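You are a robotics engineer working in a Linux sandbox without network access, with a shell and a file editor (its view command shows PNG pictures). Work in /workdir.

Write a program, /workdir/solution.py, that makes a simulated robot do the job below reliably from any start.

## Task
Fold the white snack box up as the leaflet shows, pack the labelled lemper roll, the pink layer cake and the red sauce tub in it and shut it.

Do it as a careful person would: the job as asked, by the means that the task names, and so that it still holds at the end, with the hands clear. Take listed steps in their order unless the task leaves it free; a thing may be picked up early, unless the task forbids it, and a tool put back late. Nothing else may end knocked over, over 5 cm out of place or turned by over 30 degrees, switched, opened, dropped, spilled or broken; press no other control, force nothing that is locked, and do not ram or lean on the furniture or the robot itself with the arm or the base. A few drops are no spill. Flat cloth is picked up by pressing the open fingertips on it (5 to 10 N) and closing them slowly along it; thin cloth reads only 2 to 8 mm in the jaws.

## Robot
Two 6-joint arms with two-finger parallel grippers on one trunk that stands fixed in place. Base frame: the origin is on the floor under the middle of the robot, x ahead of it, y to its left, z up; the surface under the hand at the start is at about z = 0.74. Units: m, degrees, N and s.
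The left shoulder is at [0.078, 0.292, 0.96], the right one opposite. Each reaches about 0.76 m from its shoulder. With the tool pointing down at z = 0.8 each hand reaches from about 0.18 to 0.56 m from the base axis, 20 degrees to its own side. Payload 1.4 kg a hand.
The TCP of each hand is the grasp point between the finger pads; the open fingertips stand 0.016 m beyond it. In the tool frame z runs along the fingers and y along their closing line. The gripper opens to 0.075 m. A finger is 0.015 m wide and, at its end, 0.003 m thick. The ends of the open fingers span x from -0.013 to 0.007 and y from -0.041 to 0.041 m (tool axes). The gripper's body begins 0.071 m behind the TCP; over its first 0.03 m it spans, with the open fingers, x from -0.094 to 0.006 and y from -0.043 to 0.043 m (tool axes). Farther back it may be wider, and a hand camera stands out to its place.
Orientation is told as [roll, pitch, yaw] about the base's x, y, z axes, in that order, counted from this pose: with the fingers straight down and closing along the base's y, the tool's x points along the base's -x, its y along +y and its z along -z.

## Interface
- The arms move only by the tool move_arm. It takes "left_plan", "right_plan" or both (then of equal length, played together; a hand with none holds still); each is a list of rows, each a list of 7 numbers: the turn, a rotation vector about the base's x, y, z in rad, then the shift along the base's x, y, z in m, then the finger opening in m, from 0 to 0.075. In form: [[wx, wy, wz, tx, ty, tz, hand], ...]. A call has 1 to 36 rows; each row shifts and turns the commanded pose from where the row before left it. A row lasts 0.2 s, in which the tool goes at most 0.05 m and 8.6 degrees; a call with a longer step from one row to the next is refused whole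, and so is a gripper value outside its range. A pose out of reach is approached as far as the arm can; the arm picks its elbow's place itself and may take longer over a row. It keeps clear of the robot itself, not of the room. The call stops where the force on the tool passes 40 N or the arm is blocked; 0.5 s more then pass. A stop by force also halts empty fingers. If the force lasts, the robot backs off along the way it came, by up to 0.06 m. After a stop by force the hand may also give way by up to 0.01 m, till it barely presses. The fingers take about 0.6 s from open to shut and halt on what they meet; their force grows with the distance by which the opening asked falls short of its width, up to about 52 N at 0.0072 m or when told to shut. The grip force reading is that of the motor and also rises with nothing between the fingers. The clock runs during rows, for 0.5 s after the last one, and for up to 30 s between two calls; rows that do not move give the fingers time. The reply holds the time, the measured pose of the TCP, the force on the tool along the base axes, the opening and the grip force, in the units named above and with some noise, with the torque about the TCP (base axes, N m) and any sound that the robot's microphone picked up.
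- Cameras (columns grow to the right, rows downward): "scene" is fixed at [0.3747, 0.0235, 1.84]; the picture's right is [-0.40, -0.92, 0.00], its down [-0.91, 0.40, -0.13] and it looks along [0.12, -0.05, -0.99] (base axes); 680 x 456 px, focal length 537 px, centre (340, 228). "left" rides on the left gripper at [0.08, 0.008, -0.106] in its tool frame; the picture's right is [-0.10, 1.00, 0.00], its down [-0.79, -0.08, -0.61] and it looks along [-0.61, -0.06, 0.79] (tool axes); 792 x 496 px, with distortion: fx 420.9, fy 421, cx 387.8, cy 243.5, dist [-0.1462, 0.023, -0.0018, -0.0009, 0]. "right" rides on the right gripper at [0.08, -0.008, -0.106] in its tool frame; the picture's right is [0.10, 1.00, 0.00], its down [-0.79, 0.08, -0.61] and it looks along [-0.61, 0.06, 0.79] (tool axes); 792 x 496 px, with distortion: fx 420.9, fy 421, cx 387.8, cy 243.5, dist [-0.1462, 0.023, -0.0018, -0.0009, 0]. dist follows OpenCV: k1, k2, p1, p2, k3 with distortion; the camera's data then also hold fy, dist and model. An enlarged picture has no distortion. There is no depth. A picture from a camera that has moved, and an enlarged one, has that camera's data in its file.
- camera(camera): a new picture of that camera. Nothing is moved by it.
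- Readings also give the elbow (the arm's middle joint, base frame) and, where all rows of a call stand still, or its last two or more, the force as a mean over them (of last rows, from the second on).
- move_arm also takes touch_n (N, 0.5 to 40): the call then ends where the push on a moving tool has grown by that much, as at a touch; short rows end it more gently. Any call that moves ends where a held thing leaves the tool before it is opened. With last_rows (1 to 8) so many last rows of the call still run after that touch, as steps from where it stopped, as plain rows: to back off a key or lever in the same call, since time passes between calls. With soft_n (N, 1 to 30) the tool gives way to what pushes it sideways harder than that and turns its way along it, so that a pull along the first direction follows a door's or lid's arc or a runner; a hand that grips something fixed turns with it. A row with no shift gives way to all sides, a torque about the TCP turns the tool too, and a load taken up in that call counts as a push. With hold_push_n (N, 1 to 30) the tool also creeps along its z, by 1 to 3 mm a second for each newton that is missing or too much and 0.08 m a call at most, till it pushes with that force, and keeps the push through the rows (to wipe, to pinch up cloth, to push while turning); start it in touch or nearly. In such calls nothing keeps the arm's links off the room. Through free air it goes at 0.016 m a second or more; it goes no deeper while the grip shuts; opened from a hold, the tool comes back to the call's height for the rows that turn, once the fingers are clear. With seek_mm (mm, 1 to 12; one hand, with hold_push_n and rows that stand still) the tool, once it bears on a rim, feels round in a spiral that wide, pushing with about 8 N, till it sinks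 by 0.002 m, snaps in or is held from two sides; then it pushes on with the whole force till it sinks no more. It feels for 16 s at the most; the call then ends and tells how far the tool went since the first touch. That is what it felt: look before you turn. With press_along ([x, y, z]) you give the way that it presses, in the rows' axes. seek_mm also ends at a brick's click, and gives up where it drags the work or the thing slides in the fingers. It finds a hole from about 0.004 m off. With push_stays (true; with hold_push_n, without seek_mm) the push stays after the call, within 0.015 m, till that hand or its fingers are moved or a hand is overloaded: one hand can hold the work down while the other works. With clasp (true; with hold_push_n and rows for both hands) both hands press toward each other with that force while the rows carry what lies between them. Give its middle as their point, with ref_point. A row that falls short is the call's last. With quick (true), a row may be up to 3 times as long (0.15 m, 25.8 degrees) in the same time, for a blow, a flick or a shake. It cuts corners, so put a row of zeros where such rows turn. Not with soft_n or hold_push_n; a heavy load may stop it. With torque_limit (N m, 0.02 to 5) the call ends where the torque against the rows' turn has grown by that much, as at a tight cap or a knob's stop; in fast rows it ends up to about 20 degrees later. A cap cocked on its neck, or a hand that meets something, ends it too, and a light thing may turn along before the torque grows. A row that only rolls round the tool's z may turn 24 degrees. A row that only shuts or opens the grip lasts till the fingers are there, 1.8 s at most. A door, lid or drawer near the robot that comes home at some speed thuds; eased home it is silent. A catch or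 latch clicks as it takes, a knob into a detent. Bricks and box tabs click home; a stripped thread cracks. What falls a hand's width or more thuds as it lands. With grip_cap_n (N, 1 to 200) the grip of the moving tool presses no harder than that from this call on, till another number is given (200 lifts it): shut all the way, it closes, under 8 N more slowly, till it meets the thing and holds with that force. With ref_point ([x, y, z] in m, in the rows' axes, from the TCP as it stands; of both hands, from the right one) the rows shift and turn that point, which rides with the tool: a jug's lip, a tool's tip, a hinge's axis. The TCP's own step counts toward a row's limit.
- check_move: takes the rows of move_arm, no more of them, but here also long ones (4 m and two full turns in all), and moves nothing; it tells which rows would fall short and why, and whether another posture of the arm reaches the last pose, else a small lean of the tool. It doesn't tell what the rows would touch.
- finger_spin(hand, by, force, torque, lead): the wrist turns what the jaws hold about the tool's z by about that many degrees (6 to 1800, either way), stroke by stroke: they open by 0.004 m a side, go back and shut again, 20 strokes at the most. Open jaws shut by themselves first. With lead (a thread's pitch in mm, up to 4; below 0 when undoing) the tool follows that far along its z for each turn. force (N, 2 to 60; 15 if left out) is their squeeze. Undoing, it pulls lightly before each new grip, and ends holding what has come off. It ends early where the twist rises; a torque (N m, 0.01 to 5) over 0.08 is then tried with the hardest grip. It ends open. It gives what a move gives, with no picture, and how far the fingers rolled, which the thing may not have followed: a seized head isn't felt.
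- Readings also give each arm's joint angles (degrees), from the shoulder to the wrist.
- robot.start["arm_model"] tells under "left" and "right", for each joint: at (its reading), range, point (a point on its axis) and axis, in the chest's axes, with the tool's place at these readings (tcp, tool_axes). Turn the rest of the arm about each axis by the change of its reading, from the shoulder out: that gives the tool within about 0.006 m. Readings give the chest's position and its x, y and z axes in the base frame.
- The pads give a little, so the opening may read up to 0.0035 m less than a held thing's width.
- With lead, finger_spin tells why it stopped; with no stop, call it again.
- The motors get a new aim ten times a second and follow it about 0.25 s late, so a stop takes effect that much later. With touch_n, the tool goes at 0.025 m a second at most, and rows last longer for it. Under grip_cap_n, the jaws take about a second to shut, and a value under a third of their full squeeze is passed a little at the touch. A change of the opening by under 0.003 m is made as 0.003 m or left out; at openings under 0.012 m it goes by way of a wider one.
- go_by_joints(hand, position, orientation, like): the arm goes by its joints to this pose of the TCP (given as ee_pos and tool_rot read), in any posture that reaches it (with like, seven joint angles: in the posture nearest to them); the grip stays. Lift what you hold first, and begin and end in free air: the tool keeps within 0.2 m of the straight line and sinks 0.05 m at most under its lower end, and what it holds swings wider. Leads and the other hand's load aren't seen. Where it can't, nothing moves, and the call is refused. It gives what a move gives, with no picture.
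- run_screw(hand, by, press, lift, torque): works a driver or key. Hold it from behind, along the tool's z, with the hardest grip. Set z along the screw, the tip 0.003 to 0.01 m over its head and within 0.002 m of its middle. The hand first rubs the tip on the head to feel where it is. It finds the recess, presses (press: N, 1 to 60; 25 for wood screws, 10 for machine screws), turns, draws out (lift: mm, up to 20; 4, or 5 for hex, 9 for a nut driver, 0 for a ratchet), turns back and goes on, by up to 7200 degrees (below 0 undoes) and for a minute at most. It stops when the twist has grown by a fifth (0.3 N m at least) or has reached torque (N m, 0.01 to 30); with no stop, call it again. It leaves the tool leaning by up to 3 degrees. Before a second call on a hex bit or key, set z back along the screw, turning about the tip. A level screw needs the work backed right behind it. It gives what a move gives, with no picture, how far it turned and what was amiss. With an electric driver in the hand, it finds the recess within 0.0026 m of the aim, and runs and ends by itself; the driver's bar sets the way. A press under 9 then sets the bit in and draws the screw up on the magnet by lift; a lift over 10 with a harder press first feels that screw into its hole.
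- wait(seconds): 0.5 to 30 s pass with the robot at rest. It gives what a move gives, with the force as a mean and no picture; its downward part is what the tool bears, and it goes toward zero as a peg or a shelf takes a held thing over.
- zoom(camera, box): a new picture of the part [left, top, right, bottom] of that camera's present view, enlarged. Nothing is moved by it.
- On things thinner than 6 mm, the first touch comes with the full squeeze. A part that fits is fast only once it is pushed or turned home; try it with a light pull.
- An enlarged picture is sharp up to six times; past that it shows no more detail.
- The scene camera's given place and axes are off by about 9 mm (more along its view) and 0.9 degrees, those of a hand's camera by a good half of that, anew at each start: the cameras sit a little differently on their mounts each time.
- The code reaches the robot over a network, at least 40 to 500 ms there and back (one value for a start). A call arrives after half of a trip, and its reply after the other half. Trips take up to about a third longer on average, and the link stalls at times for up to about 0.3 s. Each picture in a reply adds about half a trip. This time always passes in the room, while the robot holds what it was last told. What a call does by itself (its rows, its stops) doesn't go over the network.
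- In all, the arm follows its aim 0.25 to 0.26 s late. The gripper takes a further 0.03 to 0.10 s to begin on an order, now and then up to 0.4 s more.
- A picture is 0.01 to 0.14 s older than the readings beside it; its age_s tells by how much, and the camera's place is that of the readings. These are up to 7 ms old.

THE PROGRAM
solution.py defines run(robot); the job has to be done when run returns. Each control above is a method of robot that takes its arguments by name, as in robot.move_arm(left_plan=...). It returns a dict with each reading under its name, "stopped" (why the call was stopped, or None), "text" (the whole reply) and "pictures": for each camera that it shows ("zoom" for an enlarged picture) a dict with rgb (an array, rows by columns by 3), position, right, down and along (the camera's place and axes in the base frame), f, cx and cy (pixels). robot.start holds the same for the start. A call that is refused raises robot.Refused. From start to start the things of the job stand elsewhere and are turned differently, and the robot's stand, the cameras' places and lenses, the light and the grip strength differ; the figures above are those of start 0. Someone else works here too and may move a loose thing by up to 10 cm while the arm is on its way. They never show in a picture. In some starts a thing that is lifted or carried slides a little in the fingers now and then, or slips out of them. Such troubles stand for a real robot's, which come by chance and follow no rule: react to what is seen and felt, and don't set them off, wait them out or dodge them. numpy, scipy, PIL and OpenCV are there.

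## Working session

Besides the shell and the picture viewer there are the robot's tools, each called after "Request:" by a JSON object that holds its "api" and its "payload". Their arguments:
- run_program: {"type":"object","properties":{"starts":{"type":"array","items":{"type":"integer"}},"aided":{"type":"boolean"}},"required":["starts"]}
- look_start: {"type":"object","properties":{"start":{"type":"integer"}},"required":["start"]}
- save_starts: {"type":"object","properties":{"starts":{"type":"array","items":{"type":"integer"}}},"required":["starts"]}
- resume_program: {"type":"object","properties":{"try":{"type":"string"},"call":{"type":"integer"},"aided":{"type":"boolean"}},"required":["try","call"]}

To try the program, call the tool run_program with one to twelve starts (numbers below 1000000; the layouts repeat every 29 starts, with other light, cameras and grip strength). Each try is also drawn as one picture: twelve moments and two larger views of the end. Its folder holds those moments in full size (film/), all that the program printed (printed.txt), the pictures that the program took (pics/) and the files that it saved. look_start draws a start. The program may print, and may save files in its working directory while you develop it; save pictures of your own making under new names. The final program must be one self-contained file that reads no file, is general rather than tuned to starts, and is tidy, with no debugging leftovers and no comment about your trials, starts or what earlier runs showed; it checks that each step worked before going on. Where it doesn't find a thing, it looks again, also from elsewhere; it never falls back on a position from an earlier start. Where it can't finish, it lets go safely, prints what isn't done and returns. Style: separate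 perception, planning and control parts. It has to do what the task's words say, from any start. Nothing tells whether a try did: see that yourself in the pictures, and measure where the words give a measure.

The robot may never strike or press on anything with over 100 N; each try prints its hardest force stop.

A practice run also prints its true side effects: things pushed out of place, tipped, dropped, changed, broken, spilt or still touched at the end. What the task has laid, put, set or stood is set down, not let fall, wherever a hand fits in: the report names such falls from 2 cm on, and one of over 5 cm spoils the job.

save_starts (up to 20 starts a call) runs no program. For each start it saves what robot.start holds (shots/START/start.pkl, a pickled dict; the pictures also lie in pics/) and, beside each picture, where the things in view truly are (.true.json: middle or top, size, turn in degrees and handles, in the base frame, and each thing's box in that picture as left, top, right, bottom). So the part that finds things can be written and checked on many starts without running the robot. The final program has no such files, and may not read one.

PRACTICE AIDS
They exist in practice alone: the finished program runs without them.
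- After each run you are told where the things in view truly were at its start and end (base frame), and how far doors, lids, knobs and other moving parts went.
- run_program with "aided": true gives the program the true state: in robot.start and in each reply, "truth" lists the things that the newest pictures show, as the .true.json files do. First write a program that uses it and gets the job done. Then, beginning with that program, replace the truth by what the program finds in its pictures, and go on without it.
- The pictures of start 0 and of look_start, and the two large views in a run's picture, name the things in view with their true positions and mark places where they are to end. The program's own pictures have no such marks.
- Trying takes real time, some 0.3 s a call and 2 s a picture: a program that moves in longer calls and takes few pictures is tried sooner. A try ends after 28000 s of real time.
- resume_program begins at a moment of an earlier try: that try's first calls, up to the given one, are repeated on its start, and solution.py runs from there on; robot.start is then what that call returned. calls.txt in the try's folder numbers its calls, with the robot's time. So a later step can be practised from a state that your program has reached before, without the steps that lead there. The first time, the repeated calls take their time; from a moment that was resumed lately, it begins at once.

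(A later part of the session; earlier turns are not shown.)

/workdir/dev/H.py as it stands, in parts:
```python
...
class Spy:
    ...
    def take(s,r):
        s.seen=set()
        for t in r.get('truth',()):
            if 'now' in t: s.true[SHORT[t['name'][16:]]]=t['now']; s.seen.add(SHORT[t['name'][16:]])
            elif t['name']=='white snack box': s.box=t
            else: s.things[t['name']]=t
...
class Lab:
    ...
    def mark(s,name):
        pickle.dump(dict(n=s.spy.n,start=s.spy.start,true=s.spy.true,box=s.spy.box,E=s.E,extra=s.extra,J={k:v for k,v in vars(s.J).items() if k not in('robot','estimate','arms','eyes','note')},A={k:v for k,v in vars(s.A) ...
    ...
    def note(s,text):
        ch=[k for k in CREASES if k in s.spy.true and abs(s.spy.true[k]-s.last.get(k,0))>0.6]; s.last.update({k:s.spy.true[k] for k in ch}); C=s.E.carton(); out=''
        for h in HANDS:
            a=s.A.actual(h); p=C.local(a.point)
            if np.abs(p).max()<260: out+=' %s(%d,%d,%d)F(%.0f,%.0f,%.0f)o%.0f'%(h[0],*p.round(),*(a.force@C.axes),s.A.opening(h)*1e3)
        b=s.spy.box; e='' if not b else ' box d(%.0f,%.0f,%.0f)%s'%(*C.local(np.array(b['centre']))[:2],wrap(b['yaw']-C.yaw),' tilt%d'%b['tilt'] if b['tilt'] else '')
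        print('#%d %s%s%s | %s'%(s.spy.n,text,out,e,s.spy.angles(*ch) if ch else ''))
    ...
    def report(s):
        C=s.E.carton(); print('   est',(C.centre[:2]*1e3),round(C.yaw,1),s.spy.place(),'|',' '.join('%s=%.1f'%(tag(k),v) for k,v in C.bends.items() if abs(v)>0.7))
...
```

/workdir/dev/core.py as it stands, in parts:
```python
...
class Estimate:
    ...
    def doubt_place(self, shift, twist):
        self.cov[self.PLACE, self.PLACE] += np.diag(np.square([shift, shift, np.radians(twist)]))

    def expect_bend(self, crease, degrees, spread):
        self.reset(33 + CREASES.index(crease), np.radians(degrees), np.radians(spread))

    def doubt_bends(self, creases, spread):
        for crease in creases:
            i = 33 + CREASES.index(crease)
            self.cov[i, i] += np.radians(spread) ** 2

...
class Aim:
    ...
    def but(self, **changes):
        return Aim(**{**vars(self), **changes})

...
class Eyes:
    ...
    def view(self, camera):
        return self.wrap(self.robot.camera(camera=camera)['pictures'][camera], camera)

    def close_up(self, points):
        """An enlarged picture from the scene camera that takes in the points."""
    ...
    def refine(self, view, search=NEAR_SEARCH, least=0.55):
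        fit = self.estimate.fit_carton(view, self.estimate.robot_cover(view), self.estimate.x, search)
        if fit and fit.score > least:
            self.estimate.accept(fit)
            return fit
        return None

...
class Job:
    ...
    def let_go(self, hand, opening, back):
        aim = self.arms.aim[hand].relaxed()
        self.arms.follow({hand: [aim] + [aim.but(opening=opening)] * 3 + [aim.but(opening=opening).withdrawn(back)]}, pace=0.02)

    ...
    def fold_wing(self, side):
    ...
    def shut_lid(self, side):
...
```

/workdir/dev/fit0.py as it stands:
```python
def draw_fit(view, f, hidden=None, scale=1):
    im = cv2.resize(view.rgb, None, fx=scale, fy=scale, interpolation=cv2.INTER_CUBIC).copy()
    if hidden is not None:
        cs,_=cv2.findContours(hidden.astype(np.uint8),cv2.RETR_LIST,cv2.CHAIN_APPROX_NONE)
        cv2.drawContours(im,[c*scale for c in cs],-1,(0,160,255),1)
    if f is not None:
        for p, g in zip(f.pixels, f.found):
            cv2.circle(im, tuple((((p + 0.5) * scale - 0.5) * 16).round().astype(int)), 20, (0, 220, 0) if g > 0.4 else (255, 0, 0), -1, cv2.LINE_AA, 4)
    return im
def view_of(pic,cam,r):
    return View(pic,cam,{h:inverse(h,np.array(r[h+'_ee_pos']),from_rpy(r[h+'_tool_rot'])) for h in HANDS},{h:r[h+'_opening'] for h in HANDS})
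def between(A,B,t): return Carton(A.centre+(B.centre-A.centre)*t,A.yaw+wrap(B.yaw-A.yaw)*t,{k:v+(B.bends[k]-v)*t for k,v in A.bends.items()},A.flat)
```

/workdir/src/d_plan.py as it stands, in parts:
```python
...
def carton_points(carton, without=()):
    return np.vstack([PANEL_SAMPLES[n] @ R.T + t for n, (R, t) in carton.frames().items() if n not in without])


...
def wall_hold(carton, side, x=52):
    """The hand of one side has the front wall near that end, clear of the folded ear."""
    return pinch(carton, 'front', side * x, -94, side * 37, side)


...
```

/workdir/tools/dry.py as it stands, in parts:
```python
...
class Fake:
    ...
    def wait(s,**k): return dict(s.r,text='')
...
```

```bash
cd /workdir; cat dev/H.py; cat solution.py; cat tools/dry.py tools/build.py
```

```text
"""harness for experiments on the simulator"""
import pickle,sys,time
from core import *
import core
from PIL import Image
np.set_printoptions(precision=1,suppress=True,linewidth=200)
exec(open('/workdir/dev/fit0.py').read())
SHORT={'front wall':'front','back wall':'back','lid':'lid','tuck flap':'flap'}
for w,s in (('right',1),('left',-1)):
    for a,b in (('front ear',)*2,('back ear',)*2,('outer wall','outer'),('wall top','rim'),('inner wall','inner'),('lid wing','wing')): SHORT[w+' '+a]=(b,s)
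def tag(k): return k if isinstance(k,str) else ''.join(w[0] for w in k[0].split())+'+-'[k[1]<0]
class Spy:
    def __init__(s,robot,n=0,start=None,true=None,box=None):
        s.r=robot; s.n=n; s.start=robot.start if start is None else start; s.true=true or {}; s.box=box; s.things={}; s.Refused=robot.Refused; s.log=[]; s.take(robot.start)
    def take(s,r):
        s.seen=set()
        for t in r.get('truth',()):
            if 'now' in t: s.true[SHORT[t['name'][16:]]]=t['now']; s.seen.add(SHORT[t['name'][16:]])
            elif t['name']=='white snack box': s.box=t
            else: s.things[t['name']]=t
    def __getattr__(s,name):
        def call(**k):
            s.n+=1; r=getattr(s.r,name)(**k); s.take(r)
            if 'left_ee_pos' in r:
                s.time=r['time_s']
                for l in r['text'].split('\n'):
                    if not l.startswith(('left_','right_','chest','time','left joints','right joints')): print('  NOTE',s.n,l[:200])
            return r
        return call
    def angles(s,*keys): return ' '.join('%s=%.1f%s'%(tag(k),s.true[k],'' if k in s.seen else '?') for k in (keys or CREASES) if k in s.true and (keys or abs(s.true[k])>0.7))
    def place(s): return 'box %s yaw %s tilt %s'%((np.array(s.box['centre'])*1e3).round().astype(int),s.box['yaw'],s.box['tilt']) if s.box else ''
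class Lab:
    def __init__(s,robot,mark=None):
        if mark:
            m=pickle.load(open(f'/workdir/marks/{mark}.pkl','rb')); s.spy=Spy(robot,m['n'],m['start'],m['true'],m['box']); s.E=m['E']; vars(s.E).setdefault('flat','base'); s.extra=m['extra']
            s.J=Job(s.spy); s.A=s.J.arms; s.I=s.J.eyes; s.J.estimate=s.A.estimate=s.I.estimate=s.E; vars(s.A).update(m['A']); vars(s.J).update(m.get('J',{}))
        else:
            s.spy=Spy(robot); s.J=Job(s.spy); s.E=s.J.estimate; s.A=s.J.arms; s.I=s.J.eyes; s.extra={}
        s.k=0; s.keys=(); s.last={}; s.J.note=s.note
    def mark(s,name):
        pickle.dump(dict(n=s.spy.n,start=s.spy.start,true=s.spy.true,box=s.spy.box,E=s.E,extra=s.extra,J={k:v for k,v in vars(s.J).items() if k not in('robot','estimate','arms','eyes','note')},A={k:v for k,v in vars(s.A).items() if k not in('robot','estimate')}),open(f'/workdir/marks/{name}.pkl','wb')); print('MARK',name,s.spy.n)
    def show(s,text='',*keys,hands=HANDS):
        C=s.E.carton(); out=''
        for h in hands:
            a=s.A.actual(h); out+=' %s %s F%s'%(h[0],C.local(a.point),a.force@C.axes)
        print('#%d %s%s | %s'%(s.spy.n,text,out,s.spy.angles(*keys)))
    def note(s,text):
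        ch=[k for k in CREASES if k in s.spy.true and abs(s.spy.true[k]-s.last.get(k,0))>0.6]; s.last.update({k:s.spy.true[k] for k in ch}); C=s.E.carton(); out=''
        for h in HANDS:
            a=s.A.actual(h); p=C.local(a.point)
            if np.abs(p).max()<260: out+=' %s(%d,%d,%d)F(%.0f,%.0f,%.0f)o%.0f'%(h[0],*p.round(),*(a.force@C.axes),s.A.opening(h)*1e3)
        b=s.spy.box; e='' if not b else ' box d(%.0f,%.0f,%.0f)%s'%(*C.local(np.array(b['centre']))[:2],wrap(b['yaw']-C.yaw),' tilt%d'%b['tilt'] if b['tilt'] else '')
        print('#%d %s%s%s | %s'%(s.spy.n,text,out,e,s.spy.angles(*ch) if ch else ''))
    def cheat(s,spread=0.7):
        for k,v in s.spy.true.items(): s.E.expect_bend(k,v,spread)
    def keep(s,view,fit=None):
        s.k+=1; Image.fromarray(draw_fit(view,fit,s.E.robot_cover(view))).save('fit%02d.png'%s.k)
    def report(s):
        C=s.E.carton(); print('   est',(C.centre[:2]*1e3),round(C.yaw,1),s.spy.place(),'|',' '.join('%s=%.1f'%(tag(k),v) for k,v in C.bends.items() if abs(v)>0.7))
    def expect(s,C):
        s.E.flat=C.flat; s.E.expect_place(C.centre,C.yaw,0.01,2)
        for k,v in C.bends.items(): s.E.expect_bend(k,v,2)
        return C
    def sync(s,C=None):
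        """true bends, place by the camera"""
        s.I.view('scene'); s.cheat(); 
        if s.spy.box: s.E.expect_place(np.array(s.spy.box['centre']),s.spy.box['yaw'],0.01,2)
        v=s.I.close_up(carton_points(s.E.carton())); s.cheat(); f=s.I.refine(v,least=0.3); s.keep(v,f); print('   fit',f and round(f.score,2),end=''); s.report(); return s.E.carton()

def frame(C,head,lean,roll):
    d=lambda a:C.axes@vec(cosd(a),sind(a),0)
    z=pointing(d(head),lean); R=turn(np.cross(-Z,z)/max(np.linalg.norm(np.cross(-Z,z)),1e-9),lean)
    return tool_frame(z,x=R@d(roll))
import sys; sys.path.insert(0,'/workdir/dev')
from H import *
def run(robot):
    L=Lab(robot,'formed'); A,E,I,J=L.A,L.E,L.I,L.J
    def look():
        E.doubt_place(0.006,2); f=I.refine(I.close_up(carton_points(J.carton)),least=0.4); I.view('scene')
    look(); J.fold_flap(1); look(); J.fold_wing(1); look(); L.mark('wing1')
    J.take('right',wall_hold(J.carton,1,45).but(force=-10*Z),0.02,0.06); J.let_go('left',0.03,0.09); look(); J.fold_wing(-1)
    J.let_go('right',0.02,0.07); E.doubt_bends(['lid',('wing',1),('wing',-1)],5); look(); L.report(); L.mark('wings')
    J.shut_lid(1); J.note('off'); J.wait(5); I.view('scene'); J.note('off'); J.wait(30); J.note('later')
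"""dry run of solution.py: a robot that only follows its commands; reports reach / body / arm clashes"""
import sys,pickle,re,os,subprocess,runpy
subprocess.run([sys.executable,'/workdir/tools/build.py']); sys.path.insert(0,'/workdir/dev')
import H; from H import *
src=open('/workdir/solution.py').read(); m=re.search(r"Lab\(robot,'(\w+)'",src)
class Fake:
    class Refused(Exception): pass
    def __init__(s):
        if m:
            k=pickle.load(open(f'/workdir/marks/{m.group(1)}.pkl','rb')); s.first=k['start']; s.start=dict(k['A']['reading']); s.pose={h:forward(h,k['A']['command'][h]) for h in HANDS}
        else:
            s.first=s.start=pickle.load(open('/workdir/shots/%s/start.pkl'%(sys.argv[1:] or [28])[0],'rb')); s.pose={h:(np.array(s.start[h+'_ee_pos']),from_rpy(s.start[h+'_tool_rot'])) for h in HANDS}
        s.r={k:v for k,v in s.start.items() if k!='truth'}; s.start.pop('truth',None); s.n=0; s.rows=0
    def move_arm(s,**k):
        s.n+=1; worst=[9,9]; n=max(len(k.get(h+'_plan',())) for h in HANDS); s.rows+=n
        for i in range(n):
            for h in HANDS:
                if h+'_plan' in k:
                    r=np.array(k[h+'_plan'][i]); assert np.linalg.norm(r[3:6])<0.05 and np.linalg.norm(r[:3])<np.radians(8.6) and 0<=r[6]<=0.075,(h,r)
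                    s.pose[h]=(s.pose[h][0]+r[3:6],exp_rot(r[:3])@s.pose[h][1]); s.r[h+'_opening']=max(r[6],0.0024)
            if i%2==0 or i==n-1:
                P={h:robot_pieces(h,inverse(h,*s.pose[h]),s.r[h+'_opening']) for h in HANDS}
                V=np.vstack([p for h in HANDS for p in P[h][:10]]); worst[0]=min(worst[0],V[V[:,2]<1.03][:,0].min()); worst[1]=min(worst[1],gap(P['left'],piece_points(P['right']),0.03))
        if worst[0]<0.18 or worst[1]<0.015:
            import traceback; ln=[f.lineno for f in traceback.extract_stack() if f.filename.endswith('solution.py')]
            print('!! line',ln,'xmin %.0f arms %.0f'%(worst[0]*1e3,worst[1]*1e3),file=sys.stderr)
        for h in HANDS: s.r[h+'_ee_pos']=s.pose[h][0]; s.r[h+'_tool_rot']=to_rpy(s.pose[h][1])
        s.r.update(stopped=None,text=''); return dict(s.r)
    def wait(s,**k): return dict(s.r,text='')
    def camera(s,camera): return {'pictures':s.first['pictures']}
    def zoom(s,**k): return {'pictures':{'zoom':s.first['pictures']['scene']}}
H.Lab.mark=lambda s,n:None; H.Lab.keep=lambda *a:None; H.Lab.sync=lambda s,C=None:s.E.carton() if C is None else s.expect(C); Eyes.refine=Eyes.measure_bend=lambda *a,**k:None
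os.chdir('/tmp'); f=Fake(); so=sys.stdout
if 'v' not in sys.argv: sys.stdout=open('/dev/null','w')
runpy.run_path('/workdir/solution.py')['run'](f); print('dry ok',f.n,'calls',f.rows,'rows',file=so)
import glob,sys
text=''.join(open(f).read() for f in sorted(glob.glob('/workdir/src/*.py')))
open('/workdir/solution.py' if sys.argv[1:]==['final'] else '/workdir/dev/core.py','w').write(text)
```

```bash
cd /workdir; cat > solution.py <<'E'
import sys; sys.path.insert(0,'/workdir/dev')
from H import *
def run(robot):
    L=Lab(robot,'wing1'); A,E,I,J=L.A,L.E,L.I,L.J
    def look():
        E.doubt_place(0.006,2); f=I.refine(I.close_up(carton_points(J.carton)),least=0.4); I.view('scene')
    E.expect_bend('flap',65,3)
    J.take('right',wall_hold(J.carton,1,45).but(force=-10*Z),0.02,0.06); J.let_go('left',0.03,0.09); look(); J.fold_wing(-1)
    E.doubt_bends(['lid',('wing',1),('wing',-1)],5); look(); L.report(); L.mark('wings2')
    J.shut_lid(-1); J.note('off'); J.wait(5); I.view('scene'); J.note('off'); J.wait(30); J.note('later')
E
python3 tools/dry.py
```

```text
dry ok 22 calls 218 rows
```

Request:
{"api": "resume_program", "payload": {"try": "runs/063_start28", "call": 154, "aided": true}}

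```text
start 28: the program ran to its end; ended at 478 s after 32 calls; force stops 0; side effects: none; picture: runs/064_start28/film.png
truly, at the start (base frame, m): white snack box middle [0.458, -0.008, 0.741], turned 179.0 degrees; labelled lemper roll middle [0.538, 0.311, 0.757], turned -80.0 degrees; white snack box inside top [0.458, -0.012, 0.743], turned 179.0 degrees; pink layer cake middle [0.326, 0.187, 0.751], turned 53.0 degrees; red sauce tub middle [0.518, -0.384, 0.753], turned -85.0 degrees; white snack box right lid wing middle [0.343, -0.192, 0.741], turned to 0.0 degrees (shut 90.0, open 0.0); white snack box right back ear middle [0.334, -0.097, 0.741], turned to 0.0 degrees (shut 90.0, open 0.0); white snack box lid middle [0.454, -0.194, 0.741], turned to -0.0 degrees (shut 90.0, open 0.0); white snack box back wall middle [0.456, -0.102, 0.741], turned to -0.0 degrees (shut 90.0, open 0.0); white snack box tuck flap middle [0.452, -0.283, 0.741], turned to -0.0 degrees (shut 90.0, open 0.0); white snack box right front ear middle [0.338, 0.088, 0.741], turned to -0.0 degrees (shut 90.0, open 0.0); white snack box right outer wall middle [0.327, -0.005, 0.741], turned to 0.0 degrees (shut 90.0, open 0.0); white snack box right wall top middle [0.292, -0.004, 0.741], turned to 0.0 degrees (shut 90.0, open 0.0); white snack box right inner wall middle [0.256, -0.003, 0.741], turned to 0.0 degrees (shut 90.0, open 0.0); white snack box left lid wing middle [0.565, -0.197, 0.741], turned to 0.0 degrees (shut 90.0, open 0.0); white snack box front wall middle [0.461, 0.086, 0.741], turned to 0.0 degrees (shut 90.0, open 0.0)
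truly, at the end (base frame, m): white snack box middle [0.443, -0.005, 0.741], turned -91.0 degrees; labelled lemper roll middle [0.538, 0.311, 0.757], turned -80.0 degrees; white snack box inside top [0.447, -0.005, 0.743], turned -91.0 degrees; pink layer cake middle [0.327, 0.188, 0.751], turned 55.0 degrees; red sauce tub middle [0.518, -0.384, 0.753], turned -85.0 degrees; white snack box right wall top middle [0.443, -0.1, 0.807], turned to 87.9 degrees (shut 90.0, open 0.0); white snack box lid middle [0.444, -0.005, 0.804], turned to 91.1 degrees (shut 90.0, open 0.0); white snack box right lid wing middle [0.443, -0.09, 0.78], turned to 95.1 degrees (shut 90.0, open 0.0); white snack box right outer wall middle [0.443, -0.103, 0.774], turned to 89.6 degrees (shut 90.0, open 0.0); white snack box left wall top middle [0.444, 0.09, 0.807], turned to 89.8 degrees (shut 90.0, open 0.0); white snack box front wall middle [0.382, -0.004, 0.774], turned to 89.2 degrees (shut 90.0, open 0.0); white snack box tuck flap middle [0.385, -0.004, 0.773], turned to 88.6 degrees (shut 90.0, open 0.0); white snack box left lid wing middle [0.445, 0.08, 0.78], turned to 94.9 degrees (shut 90.0, open 0.0); white snack box left front ear middle [0.41, 0.09, 0.773], turned to 89.5 degrees (shut 90.0, open 0.0); white snack box left inner wall middle [0.444, 0.086, 0.775], turned to 89.6 degrees (shut 90.0, open 0.0); white snack box left outer wall middle [0.444, 0.094, 0.774], turned to 89.6 degrees (shut 90.0, open 0.0)
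truly, parts that move: white snack box right lid wing turns from 90 (shut) to 0 (open) degrees: 0 at the start, 0 to 172 on the way, 95.1 at the end; white snack box right back ear turns from 90 (shut) to 0 (open) degrees: 0 at the start, 0 to 0 on the way, 0 at the end; white snack box lid turns from 90 (shut) to 0 (open) degrees: -0 at the start, -4.4 to 91.1 on the way, 91.1 at the end; white snack box back wall turns from 90 (shut) to 0 (open) degrees: -0 at the start, -0 to 91.2 on the way, 91.2 at the end; white snack box tuck flap turns from 90 (shut) to 0 (open) degrees: -0 at the start, -0 to 134 on the way, 88.6 at the end; white snack box right front ear turns from 90 (shut) to 0 (open) degrees: -0 at the start, -0 to -0 on the way, -0 at the end; white snack box right outer wall turns from 90 (shut) to 0 (open) degrees: 0 at the start, 0 to 89.6 on the way, 89.6 at the end; white snack box right wall top turns from 90 (shut) to 0 (open) degrees: 0 at the start, 0 to 87.9 on the way, 87.9 at the end
#162 wing pushed l(-61,45,113)F(1,1,0)o42 r(47,-56,36)F(-1,-0,-11)o2 box d(4,5,-0) | front=88.0 back=89.2 lid=-3.9 flap=64.3 fe+=89.5? be+=89.5? o+=89.6 r+=87.9 i+=91.5? w+=96.3? fe-=89.5 be-=89.5 o-=89.6 r-=89.8 i-=89.5 w-=138.3
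#164 wing squeezed l(-55,64,113)F(1,0,-1)o6 r(47,-56,36)F(-1,-0,-11)o2 box d(5,4,-0) | lid=0.7 w-=172.0
#165 wing l(-139,25,142)F(-1,-0,1)o63 r(47,-57,36)F(-1,0,-11)o2 box d(5,5,-0) tilt1 | lid=-0.5 w-=96.3
   est [454.9  -5.3] -91.1 box [456  -9 742] yaw -92.0 tilt 1 | front=88.1 back=89.2 flap=66.7 fe+=90.0 be+=90.0 o+=90.0 r+=90.0 i+=90.0 w+=98.0 fe-=90.1 be-=90.1 o-=90.3 r-=89.6 i-=89.6 w-=95.9
MARK wings2 167
#169 astride l(-27,38,152)F(-0,0,-2)o36 r(44,-61,36)F(-0,-0,-11)o2 box d(4,1,-1) | back=90.2 lid=5.0 flap=132.7 w+=95.1 w-=94.9
#170 alone l(-27,38,152)F(-0,0,-2)o36 r(112,-68,117)F(1,-0,2)o20 box d(4,1,-1) | 
#171 lid 6 l(-27,33,149)F(-0,-0,-3)o37 r(112,-68,117)F(1,-0,2)o20 box d(4,1,-1) | lid=8.1 flap=133.7
#172 lid 14 l(-26,23,144)F(-1,-1,-3)o37 r(112,-68,117)F(1,-0,2)o20 box d(4,1,-1) | back=91.2 lid=14.5
#173 lid 26 l(-26,13,139)F(-1,-1,-3)o37 r(112,-68,117)F(1,-0,2)o20 box d(4,-1,-1) | lid=21.4
#174 lid 40 l(-26,1,131)F(-0,-2,-3)o37 r(112,-68,117)F(1,-0,2)o20 box d(4,-2,-1) | front=89.4 lid=30.3
#175 lid 54 l(-26,-16,115)F(0,-1,-3)o37 r(112,-68,117)F(1,-0,2)o20 box d(4,-2,-1) | lid=46.4 flap=129.5
#176 lid 62 l(-26,-26,101)F(0,-0,-3)o37 r(112,-68,117)F(1,-0,2)o20 box d(4,-3,-1) | lid=58.0 flap=125.6
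#177 lid 70 l(-27,-31,93)F(1,1,-5)o37 r(112,-68,117)F(1,-0,2)o20 box d(4,-3,-1) | lid=64.8 flap=123.7
#178 lid 74 l(-26,-32,85)F(1,1,-4)o37 r(112,-68,117)F(1,-0,2)o20 box d(5,-1,-1) | lid=70.9 flap=121.7
#179 shutting l(-28,-17,89)F(-0,-1,-2)o50 r(112,-68,118)F(1,-0,2)o20 box d(4,-4,-1) | lid=72.7 flap=102.1
#180 shutting l(-27,-16,80)F(0,-1,-3)o64 r(112,-68,118)F(1,-0,2)o20 box d(4,-6,0) | lid=79.9 flap=98.2
#181 shutting l(-30,-23,66)F(1,0,-8)o64 r(112,-68,118)F(0,-0,2)o20 box d(-1,-12,0) | lid=91.0 flap=88.6
#183 off l(-27,-22,142)F(-0,-1,2)o64 r(112,-67,118)F(0,-0,2)o20 box d(-0,-12,0) | 
#185 off l(-27,-23,142)F(-0,-1,2)o64 r(112,-67,118)F(0,-0,1)o20 box d(-0,-12,0) | 
#186 later l(-26,-22,144)F(-0,-0,1)o64 r(112,-66,119)F(0,-0,1)o20 box d(-0,-12,0) |
```

View /workdir/runs/064_start28/film.png

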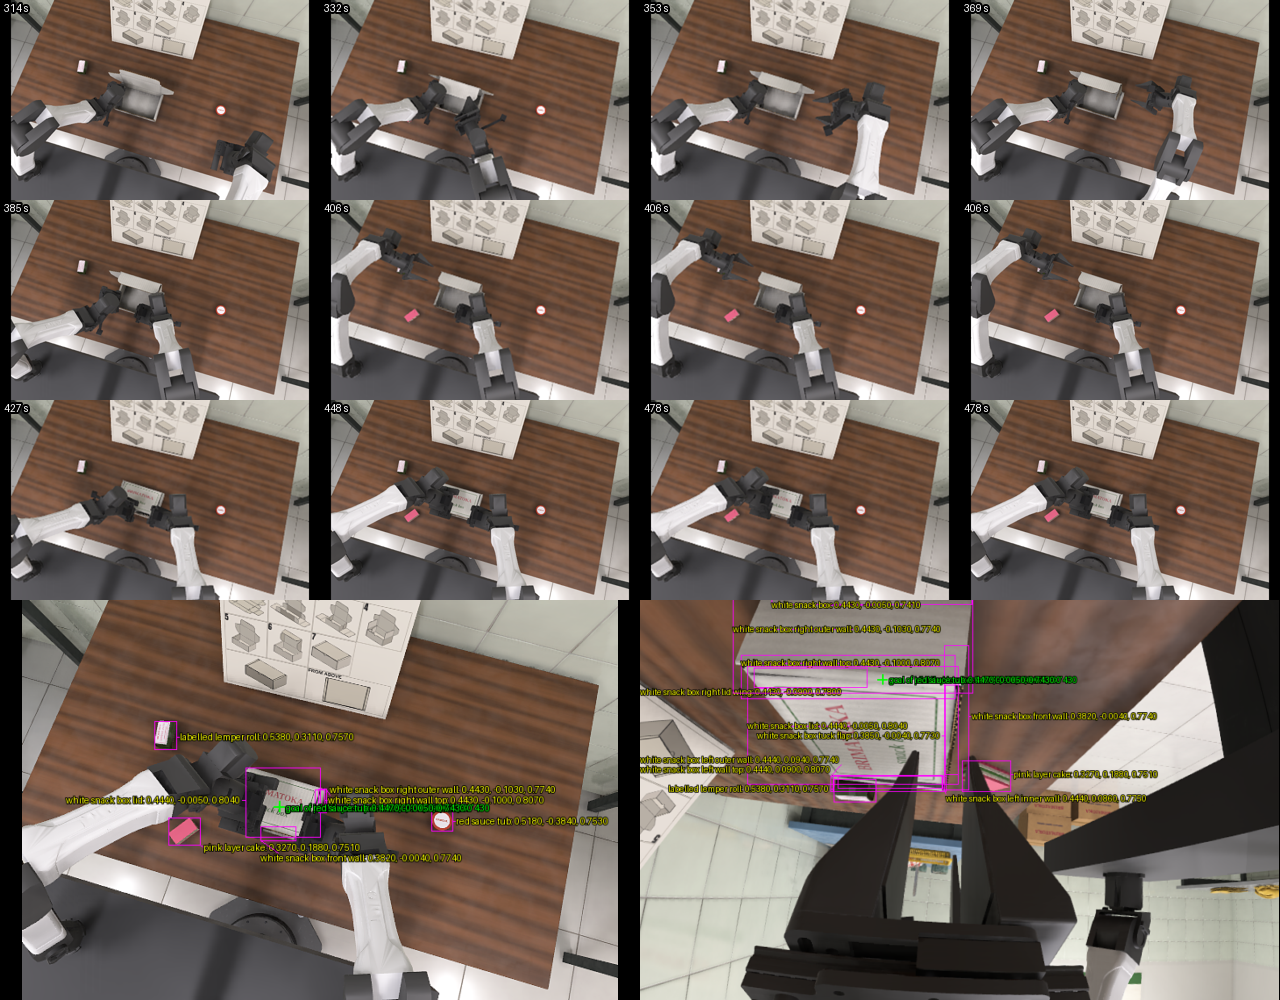

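```bash
cd /workdir; cat src/c_vision.py
```

```text
# ----------------------------------------------------------------------------
# Perception
# ----------------------------------------------------------------------------
class View:
    """A picture and the camera that took it."""

    def __init__(self, picture, camera, joints, openings):
        self.camera, self.joints, self.openings = camera, dict(joints), dict(openings)
        self.rgb = np.asarray(picture['rgb'])
        self.place = np.array(picture['position'], float)
        u, _, vt = np.linalg.svd(np.column_stack([picture['right'], picture['down'], picture['along']]))
        self.axes = u @ vt
        self.given = (self.place, self.axes)
        self.focal = vec(picture['f'], picture.get('fy', picture['f']))
        self.centre = vec(picture['cx'], picture['cy']) - 0.5
        self.lens = np.array(picture.get('dist', np.zeros(5)), float)
        self.size = vec(*self.rgb.shape[1::-1])
        self.shade = cv2.GaussianBlur(self.rgb[..., 1:].mean(2).astype(np.float32), (0, 0), 0.6)

    def project(self, points):
        """Pixels and depths of points; the depth is zero for points far outside the view."""
        c = (np.asarray(points) - self.place) @ self.axes
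        x, y = np.moveaxis(c[..., :2] / np.maximum(c[..., 2:], 1e-3), -1, 0)
        r2 = x * x + y * y
        k1, k2, p1, p2, _ = self.lens
        scale = 1 + k1 * np.minimum(r2, 2.5) + k2 * np.minimum(r2, 2.5) ** 2
        bent = np.stack([x * scale + 2 * p1 * x * y + p2 * (r2 + 2 * x * x),
                         y * scale + p1 * (r2 + 2 * y * y) + 2 * p2 * x * y], -1)
        bent = np.where((r2 < 2.5)[..., None], bent, np.stack([x, y], -1) * scale[..., None])
        return bent * self.focal + self.centre, np.where(r2 < 2.5, c[..., 2], 0.0)

    def rays(self, pixels):
        matrix = np.array([[self.focal[0], 0, self.centre[0]], [0, self.focal[1], self.centre[1]], [0, 0, 1]])
        flat = cv2.undistortPointsIter(np.asarray(pixels, float).reshape(-1, 1, 2), matrix, self.lens, None, None,
                                       (cv2.TERM_CRITERIA_COUNT, 20, 0))[:, 0]
        return np.column_stack([flat, np.ones(len(flat))]) @ self.axes.T

    def on_level(self, pixels, z):
        d = self.rays(pixels)
        return self.place + d * ((z - self.place[2]) / np.minimum(d[:, 2:], -1e-6))

    def inside(self, pixels, border=3):
        return ((pixels >= border) & (pixels < self.size - 1 - border)).all(-1)

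    def cover(self, pieces, grow=0):
        """Mask of the pixels that convex pieces hide."""
        mask = np.zeros(self.rgb.shape[:2], np.uint8)
        for corners in pieces:
            pairs = (corners[:, None] + (corners - corners[:, None]) * np.linspace(0, 0.5, 4)[:, None, None, None])
            points = pairs.reshape(-1, 3)
            points = points[(points - self.place) @ self.axes[:, 2] > 0.02]
            if len(points) > 2:
                pixels = np.clip(self.project(points)[0], -4000, 4000).round().astype(np.int32)
                cv2.fillConvexPoly(mask, cv2.convexHull(pixels), 1)
        if grow:
            mask = cv2.dilate(mask, cv2.getStructuringElement(cv2.MORPH_ELLIPSE, (2 * grow + 1, 2 * grow + 1)))
        return mask > 0


def edge_samples(spacing=4.0):
    """Points along all cut edges: panel number, place, direction along the edge."""
    rows = []
    for i, name in enumerate(NAMES):
        for cut in PANELS[name].cuts:
            for a, b in zip(cut, cut[1:]):
                n = int(round(np.linalg.norm(b - a) / spacing))
                rows += [(i, *(a + (b - a) * (k + 0.5) / n), HALF_CARD, *unit(b - a), 0) for k in range(n)]
    rows = np.array(rows)
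    return rows[:, 0].astype(int), rows[:, 1:4], rows[:, 4:7]


EDGE_PANEL, EDGE_POINT, EDGE_ALONG = edge_samples()


def behind_card(frames, origin, points, sign):
    """Whether a panel lies between the points and the origin (sign -1) or beyond the points (sign 1)."""
    hit = np.zeros(len(points), bool)
    for name in NAMES:
        R, t = frames[name]
        o, p = (origin - t) @ R / MM, (points - t) @ R / MM
        face = HALF_CARD + np.copysign(HALF_CARD, o[2] - HALF_CARD)
        drop = o[2] - p[:, 2]
        share = (o[2] - face) / np.where(abs(drop) < 1e-9, 1e-9, drop)
        cross = o[:2] + (p[:, :2] - o[:2]) * share[:, None]
        hull = PANELS[name].hull
        side = np.roll(hull, -1, 0) - hull
        inward = np.column_stack([-side[:, 1], side[:, 0]]) / np.linalg.norm(side, axis=1)[:, None]
        within = (cross @ inward.T - (hull * inward).sum(1) > -0.3).all(1)
        hit |= within & (share > 0) & (sign * (share - 1) * np.linalg.norm(p - o, axis=1) > 1.0)
    return hit


def carton_edges(view, carton, hidden):
    """The cut edges that the view should show: points, pixels, outward normals, panels, whether dark lies outside."""
    frames = carton.frames()
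    R = np.array([frames[n][0] for n in NAMES])[EDGE_PANEL]
    t = np.array([frames[n][1] for n in NAMES])[EDGE_PANEL]
    middle = np.einsum('nij,nj->ni', R, EDGE_POINT) * MM + t
    along, normal = np.einsum('nij,nj->ni', R, EDGE_ALONG), R[:, :, 2]
    outward = np.cross(along, normal)
    sight = view.place - middle
    sight /= np.linalg.norm(sight, axis=1)[:, None]
    facing = (sight * normal).sum(1)
    points = middle + normal * np.sign(facing)[:, None] * HALF_CARD * MM
    pixels, depth = view.project(points)
    step = view.project(points + along * MM)[0] - pixels
    across = np.column_stack([step[:, 1], -step[:, 0]]) / (np.linalg.norm(step, axis=1)[:, None] + 1e-9)
    across *= np.sign(((view.project(points + outward * MM)[0] - pixels) * across).sum(1))[:, None]
    keep = (depth > 0.02) & view.inside(pixels) & (abs(facing) > 0.08)
    keep[keep] &= ~hidden[tuple(pixels[keep].round().astype(int).T[::-1])]
    keep[keep] &= ~behind_card(frames, view.place, points[keep], -1)
    dark = ~behind_card(frames, view.place, (points + outward * MM)[keep], 1)
    weight = np.minimum(np.linalg.norm(step, axis=1)[keep] * 4 / 6, 1)
    return points[keep], pixels[keep], across[keep], EDGE_PANEL[keep], dark, weight


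def edge_candidates(shade, pixels, across, reach):
    """Steps in brightness along each normal: their offsets and their signed heights (bright inside is positive)."""
    offsets = np.arange(-reach - 2, reach + 3, dtype=np.float32)
    line = pixels[:, None] + across[:, None] * offsets[:, None]
    side = np.column_stack([across[:, 1], -across[:, 0]])[:, None]
    profile = sum(cv2.remap(shade, (line + side * k).astype(np.float32), None, cv2.INTER_LINEAR,
                            borderMode=cv2.BORDER_REPLICATE) for k in (-1.2, 0, 1.2)) / 3
    slope = profile[:, :-2] - profile[:, 2:]
    level = np.maximum(profile[:, :-2], profile[:, 2:])[:, 1:-1] + 8
    sign = np.sign(slope[:, 1:-1])
    before, here, after = slope[:, :-2] * sign, slope[:, 1:-1] * sign, slope[:, 2:] * sign
    peak = (here > before) & (here >= after)
    shift = 0.5 * (after - before) / np.maximum(2 * here - before - after, 1e-6)
    return offsets[2:-2] + np.where(peak, shift, 0), np.where(peak, slope[:, 1:-1] / level, 0)


FINGER_OUTLINE = np.array([(10.5, 21.9, -60.1), (7.3, 6.2, -13.7), (6.1, 2.15, 14.0), (4.2, 0, 15.9), (-8.2, 0, 14.3),
                           (-37.9, 0, -27.6)])
LINK_MASSES = (1.47, 0.98, 0.47, 0.4, 0.6)
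JOINT_GIVE = vec(0.0005, 0.0005, 0.0023, 0.009, 0.012, 0.005)


def finger_edges(opening):
    """Points on the outline of both fingers and the outline's direction there, in the tool frame."""
    counts = (24, 12, 2, 6, 20)
    points = np.vstack([a + np.outer(np.linspace(0.08, 0.92, n), b - a)
                        for a, b, n in zip(FINGER_OUTLINE, FINGER_OUTLINE[1:], counts)]) * MM + Y * opening / 2
    along = np.repeat([unit(d) for d in np.diff(FINGER_OUTLINE, axis=0)], counts, 0)
    flip = vec(1, -1, 1)
    return np.vstack([points, points * flip]), np.vstack([along, -along * flip])


def gravity_torques(hand, q):
    _, R, joints, axes = arm_links(hand, q)
    centres = [*((joints[1:4] + joints[2:5]) / 2), joints[4], joints[4] + 0.07 * R[:, 2]]
    moments = [np.cross(c - joints, -9.81 * m * Z) * (np.arange(6) < k)[:, None]
               for k, c, m in zip(range(2, 7), centres, LINK_MASSES)]
    return (sum(moments) * axes).sum(1)


def pixel_pull(view, points, pixels, across):
    """How far each pixel moves along its normal for each metre that its point moves along x, y, z."""
    return np.stack([((view.project(points + e * 1e-4)[0] - pixels) * across).sum(1) / 1e-4 for e in (X, Y, Z)], 1)


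def settle_on_edges(J, offset, strength, weight, sigmas, information, deviation):
    """Step of the parameters that lays predicted edges on found ones, matching ever more narrowly."""
    step = np.zeros(J.shape[1])
    for sigma in np.repeat(sigmas, 2):
        like = strength * np.exp(-0.5 * ((offset - (J @ step)[:, None]) / sigma) ** 2)
        total = like.sum(1)
        target = (like * offset).sum(1) / (total + 1e-9)
        found = total / (total + 0.15)
        w = weight * found / (2 * sigma) ** 2
        H = J.T @ (J * w[:, None]) + information
        step = np.linalg.solve(H, J.T @ (w * target) - information @ deviation)
    return step, H, found


WIDE_SEARCH = ((70, (35, 25, 18, 12)), (25, (10, 7, 5)), (10, (3, 2)), (4, (1.3, 1, 1)))


class Estimate:
    """What is known of the cameras' mounts, the joints' offsets and the carton, with its covariance."""
    MOUNT = {'left': slice(0, 6), 'right': slice(6, 12), 'scene': slice(12, 18)}
    OFFSETS = {'left': slice(18, 24), 'right': slice(24, 30)}
    PLACE, BENDS, SIZE = slice(30, 33), slice(33, 33 + len(CREASES)), 33 + len(CREASES)

    def __init__(self):
        self.x, self.flat = np.zeros(self.SIZE), 'base'
        hand = [0.004, 0.004, 0.006] + [0.007] * 3
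        offsets = list(np.radians([0.8, 1.0, 1.3, 2.2, 1.3, 1.8]))
        self.cov = np.diag(np.square(2 * hand + [0.007, 0.007, 0.012] + [0.012] * 3 + 2 * offsets + [1e-4] * (self.SIZE - 30)))

    def carton(self, x=None):
        x = self.x if x is None else x
        place = x[self.PLACE]
        return Carton(place[:2], np.degrees(place[2]), zip(CREASES, np.degrees(x[self.BENDS])), self.flat)

    def reset(self, i, value, spread):
        self.x[i] = value
        self.cov[i, :] = self.cov[:, i] = 0
        self.cov[i, i] = spread ** 2

    def expect_place(self, centre, yaw, shift, twist):
        for i, value, spread in zip(range(30, 33), (*centre[:2], np.radians(yaw)), (shift, shift, np.radians(twist))):
            self.reset(i, value, spread)

    def doubt_place(self, shift, twist):
        self.cov[self.PLACE, self.PLACE] += np.diag(np.square([shift, shift, np.radians(twist)]))

    def expect_bend(self, crease, degrees, spread):
        self.reset(33 + CREASES.index(crease), np.radians(degrees), np.radians(spread))

    def doubt_bends(self, creases, spread):
        for crease in creases:
            i = 33 + CREASES.index(crease)
            self.cov[i, i] += np.radians(spread) ** 2

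    def bend_spread(self, crease):
        i = 33 + CREASES.index(crease)
        return np.degrees(np.sqrt(self.cov[i, i]))

    def joint_error(self, hand, q, x=None):
        return (self.x if x is None else x)[self.OFFSETS[hand]] + JOINT_GIVE * gravity_torques(hand, q)

    def aim_view(self, view, x=None):
        """Puts the view where its camera truly is; gives the derivative of that pose (shift, turn) by the state."""
        x = self.x if x is None else x
        mount = x[self.MOUNT[view.camera]]
        G = np.zeros((6, self.SIZE))
        if view.camera == 'scene':
            view.place, view.axes = view.given[0] + mount[:3], exp_rot(mount[3:]) @ view.given[1]
            G[:, self.MOUNT['scene']] = np.eye(6)
            return G
        hand, q = view.camera, view.joints[view.camera]
        p0, R0 = forward(hand, q)
        p, R, joints, axes = arm_links(hand, q + self.joint_error(hand, q, x))
        view.place = p + R @ ((view.given[0] - p0) @ R0 + mount[:3])
        view.axes = R @ exp_rot(mount[3:]) @ R0.T @ view.given[1]
        G[:, self.MOUNT[hand]] = np.kron(np.eye(2), R)
        G[:, self.OFFSETS[hand]] = np.vstack([np.cross(axes, view.place - joints).T, axes.T])
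        return G

    def robot_cover(self, view):
        """The pixels that the arms may hide."""
        self.aim_view(view)
        mask = np.zeros(view.rgb.shape[:2], bool)
        for hand in HANDS:
            q = view.joints[hand] + self.joint_error(hand, view.joints[hand])
            p, R = forward(hand, q)
            pieces = robot_pieces(hand, q, view.openings[hand])
            if hand == view.camera:
                mask |= view.cover(pieces[:5] + [slider_piece(view.openings[hand], hand) @ R.T + p], 7)
            else:
                mask |= view.cover(pieces, 5)
        return mask

    def learn_mount(self, view):
        """Finds a hand camera's place on its gripper from the outline of the fingers; tells how well that fits."""
        hand, part = view.camera, self.MOUNT[view.camera]
        shade = cv2.GaussianBlur(view.rgb[..., 0].astype(np.float32), (0, 0), 0.6)
        information, x, q = np.linalg.inv(self.cov), self.x.copy(), view.joints[hand]
        local, along = finger_edges(view.openings[hand])
        for reach, sigmas in WIDE_SEARCH:
            G = self.aim_view(view, x)
            p, R = forward(hand, q + self.joint_error(hand, q, x))
            points = local @ R.T + p
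            pixels = view.project(points)[0]
            run = view.project(points + along @ R.T * MM)[0] - pixels
            across = np.column_stack([-run[:, 1], run[:, 0]]) / np.linalg.norm(run, axis=1)[:, None]
            offset, height = edge_candidates(shade, pixels, across, reach)
            pull = pixel_pull(view, points, pixels, across)
            J = np.zeros((len(points), self.SIZE))
            J[:, part] = -np.hstack([pull, np.cross(points - view.place, pull)]) @ G[:, part]
            step, H, found = settle_on_edges(J, offset, np.clip((-height - 0.08) / 0.2, 0, 1), 2.0, sigmas,
                                             information, x - self.x)
            x += step
        if found.mean() > 0.55:
            self.x, self.cov = x, np.linalg.inv(H)
        return found.mean()

    def fit_carton(self, view, hidden, start, search):
        """Fits the state to the carton's edges in a view, beginning at the state `start`."""
        wobble = vec(*[0.001] * 3, *[0.003] * 3) * (0.2 if view.camera == 'scene' else 1.0)
        information = np.zeros((self.SIZE + 6,) * 2)
        information[:-6, :-6], information[-6:, -6:] = np.linalg.inv(self.cov), np.diag(wobble ** -2)
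        x, mean = np.r_[start, np.zeros(6)], np.r_[self.x, np.zeros(6)]
        for reach, sigmas in search:
            G = np.hstack([self.aim_view(view, x), np.eye(6)])
            view.place, view.axes = view.place + x[-6:-3], exp_rot(x[-3:]) @ view.axes
            carton = self.carton(x)
            points, pixels, across, panel, dark, weight = carton_edges(view, carton, hidden)
            if len(points) < 12:
                return None
            offset, height = edge_candidates(view.shade, pixels, across, reach)
            pull = pixel_pull(view, points, pixels, across)
            frames = carton.frames()
            hinges = np.array([frames[c][0] @ PANELS[c].crease * MM + frames[c][1] for c in CREASES])
            axes = np.array([frames[c][0] @ PANELS[c].axis for c in CREASES])
            J = -np.hstack([pull, np.cross(points - view.place, pull)]) @ G
            J[:, self.PLACE] = np.column_stack([pull[:, :2], np.cross(points - carton.centre, pull)[:, 2]])
            moved = MOVED_BY[panel] - MOVED_BY[NAMES.index(self.flat)]
            J[:, self.BENDS] = (np.cross(axes, points[:, None] - hinges) * pull[:, None]).sum(2) * moved
            step, H, found = settle_on_edges(J, offset, edge_strength(height, dark), weight, sigmas, information, x - mean)
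            x += step
        return Fit(x[:-6], np.linalg.inv(H)[:-6, :-6], pixels, panel, found, weight)

    def scan_bend(self, view, hidden, crease, angles):
        """For each angle of a crease, how strongly the view shows the edges that would follow from it."""
        self.aim_view(view)
        column, evidence = CREASES.index(crease), []
        moved = MOVED_BY[:, column] != MOVED_BY[NAMES.index(self.flat), column]
        for angle in angles:
            points, pixels, across, panel, dark, weight = carton_edges(view, self.carton().bent({crease: angle}), hidden)
            own = moved[panel]
            if own.sum() < 4:
                evidence.append(0.0)
                continue
            slack = np.clip(0.0025 * view.focal[0] / np.linalg.norm(points[own] - view.place, axis=1), 1.5, 8)[:, None]
            offset, height = edge_candidates(view.shade, pixels[own], across[own], 16)
            like = (edge_strength(height, dark[own]) * np.exp(-0.5 * (offset / slack) ** 2)).max(1)
            evidence.append(weight[own] @ (like - 0.3))
        return np.array(evidence)

    def accept(self, fit):
        self.x, self.cov = fit.x, (fit.cov + fit.cov.T) / 2


def edge_strength(height, dark):
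    return np.where(dark[:, None], np.clip((height - 0.08) / 0.25, 0, 1), np.clip((abs(height) - 0.025) / 0.08, 0, 1))


class Fit:
    def __init__(self, x, cov, pixels, panel, found, weight):
        self.x, self.cov, self.pixels, self.panel, self.found, self.weight = x, cov, pixels, panel, found, weight
        self.score = found @ weight / weight.sum()

    def support(self, name):
        """How many edge points of a panel are in view, and the share of them that was found."""
        w = self.weight * (self.panel == NAMES.index(name))
        return w.sum(), self.found @ w / (w.sum() + 1e-9)


def table_map(view, image, z, cell):
    """The image as it lies on a level; rows run along x from MAP_CORNER, columns along y."""
    x, y = np.meshgrid(np.arange(MAP_CORNER[0], 1.0, cell), np.arange(MAP_CORNER[1], 0.8, cell), indexing='ij')
    pixels = view.project(np.dstack([x, y, np.full_like(x, z)]))[0].astype(np.float32)
    return cv2.remap(image, pixels, None, cv2.INTER_LINEAR)


MAP_CORNER = vec(-0.1, -0.9)


def find_blank(view, hidden):
    """Centre and yaw at which the flat blank's outline best matches the pale area of a view."""
    cell = 0.004
    rgb = cv2.GaussianBlur(view.rgb.astype(np.float32), (0, 0), 0.7)
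    level = np.percentile(rgb.min(2), 92)
    pale = np.clip((rgb.min(2) / level - 0.58) / 0.1, -1, 1) * ~hidden
    pale = table_map(view, pale.astype(np.float32), TABLE + 3 * MM, cell)
    half, best = 82, (-np.inf,)
    for yaw in range(-180, 180, 3):
        shape = np.zeros((2 * half + 1,) * 2, np.uint8)
        for panel in PANELS.values():
            corners = panel.hull @ rot_z(np.radians(yaw))[:2, :2].T * MM / cell + half
            cv2.fillConvexPoly(shape, (corners[:, ::-1] * 16).round().astype(np.int32), 1, shift=4)
        rim = cv2.dilate(shape, np.ones((7, 7), np.uint8)) - shape
        band = shape - cv2.erode(shape, np.ones((7, 7), np.uint8))
        template = (band / band.sum() + shape / shape.sum() - 2 * (rim / rim.sum())).astype(np.float32) / 4
        score = cv2.matchTemplate(pale, template, cv2.TM_CCORR)
        i, j = np.unravel_index(score.argmax(), score.shape)
        best = max(best, (score[i, j], yaw, *(MAP_CORNER + cell * vec(i + half, j + half))))
    return vec(*best[2:]), best[1], best[0]
```

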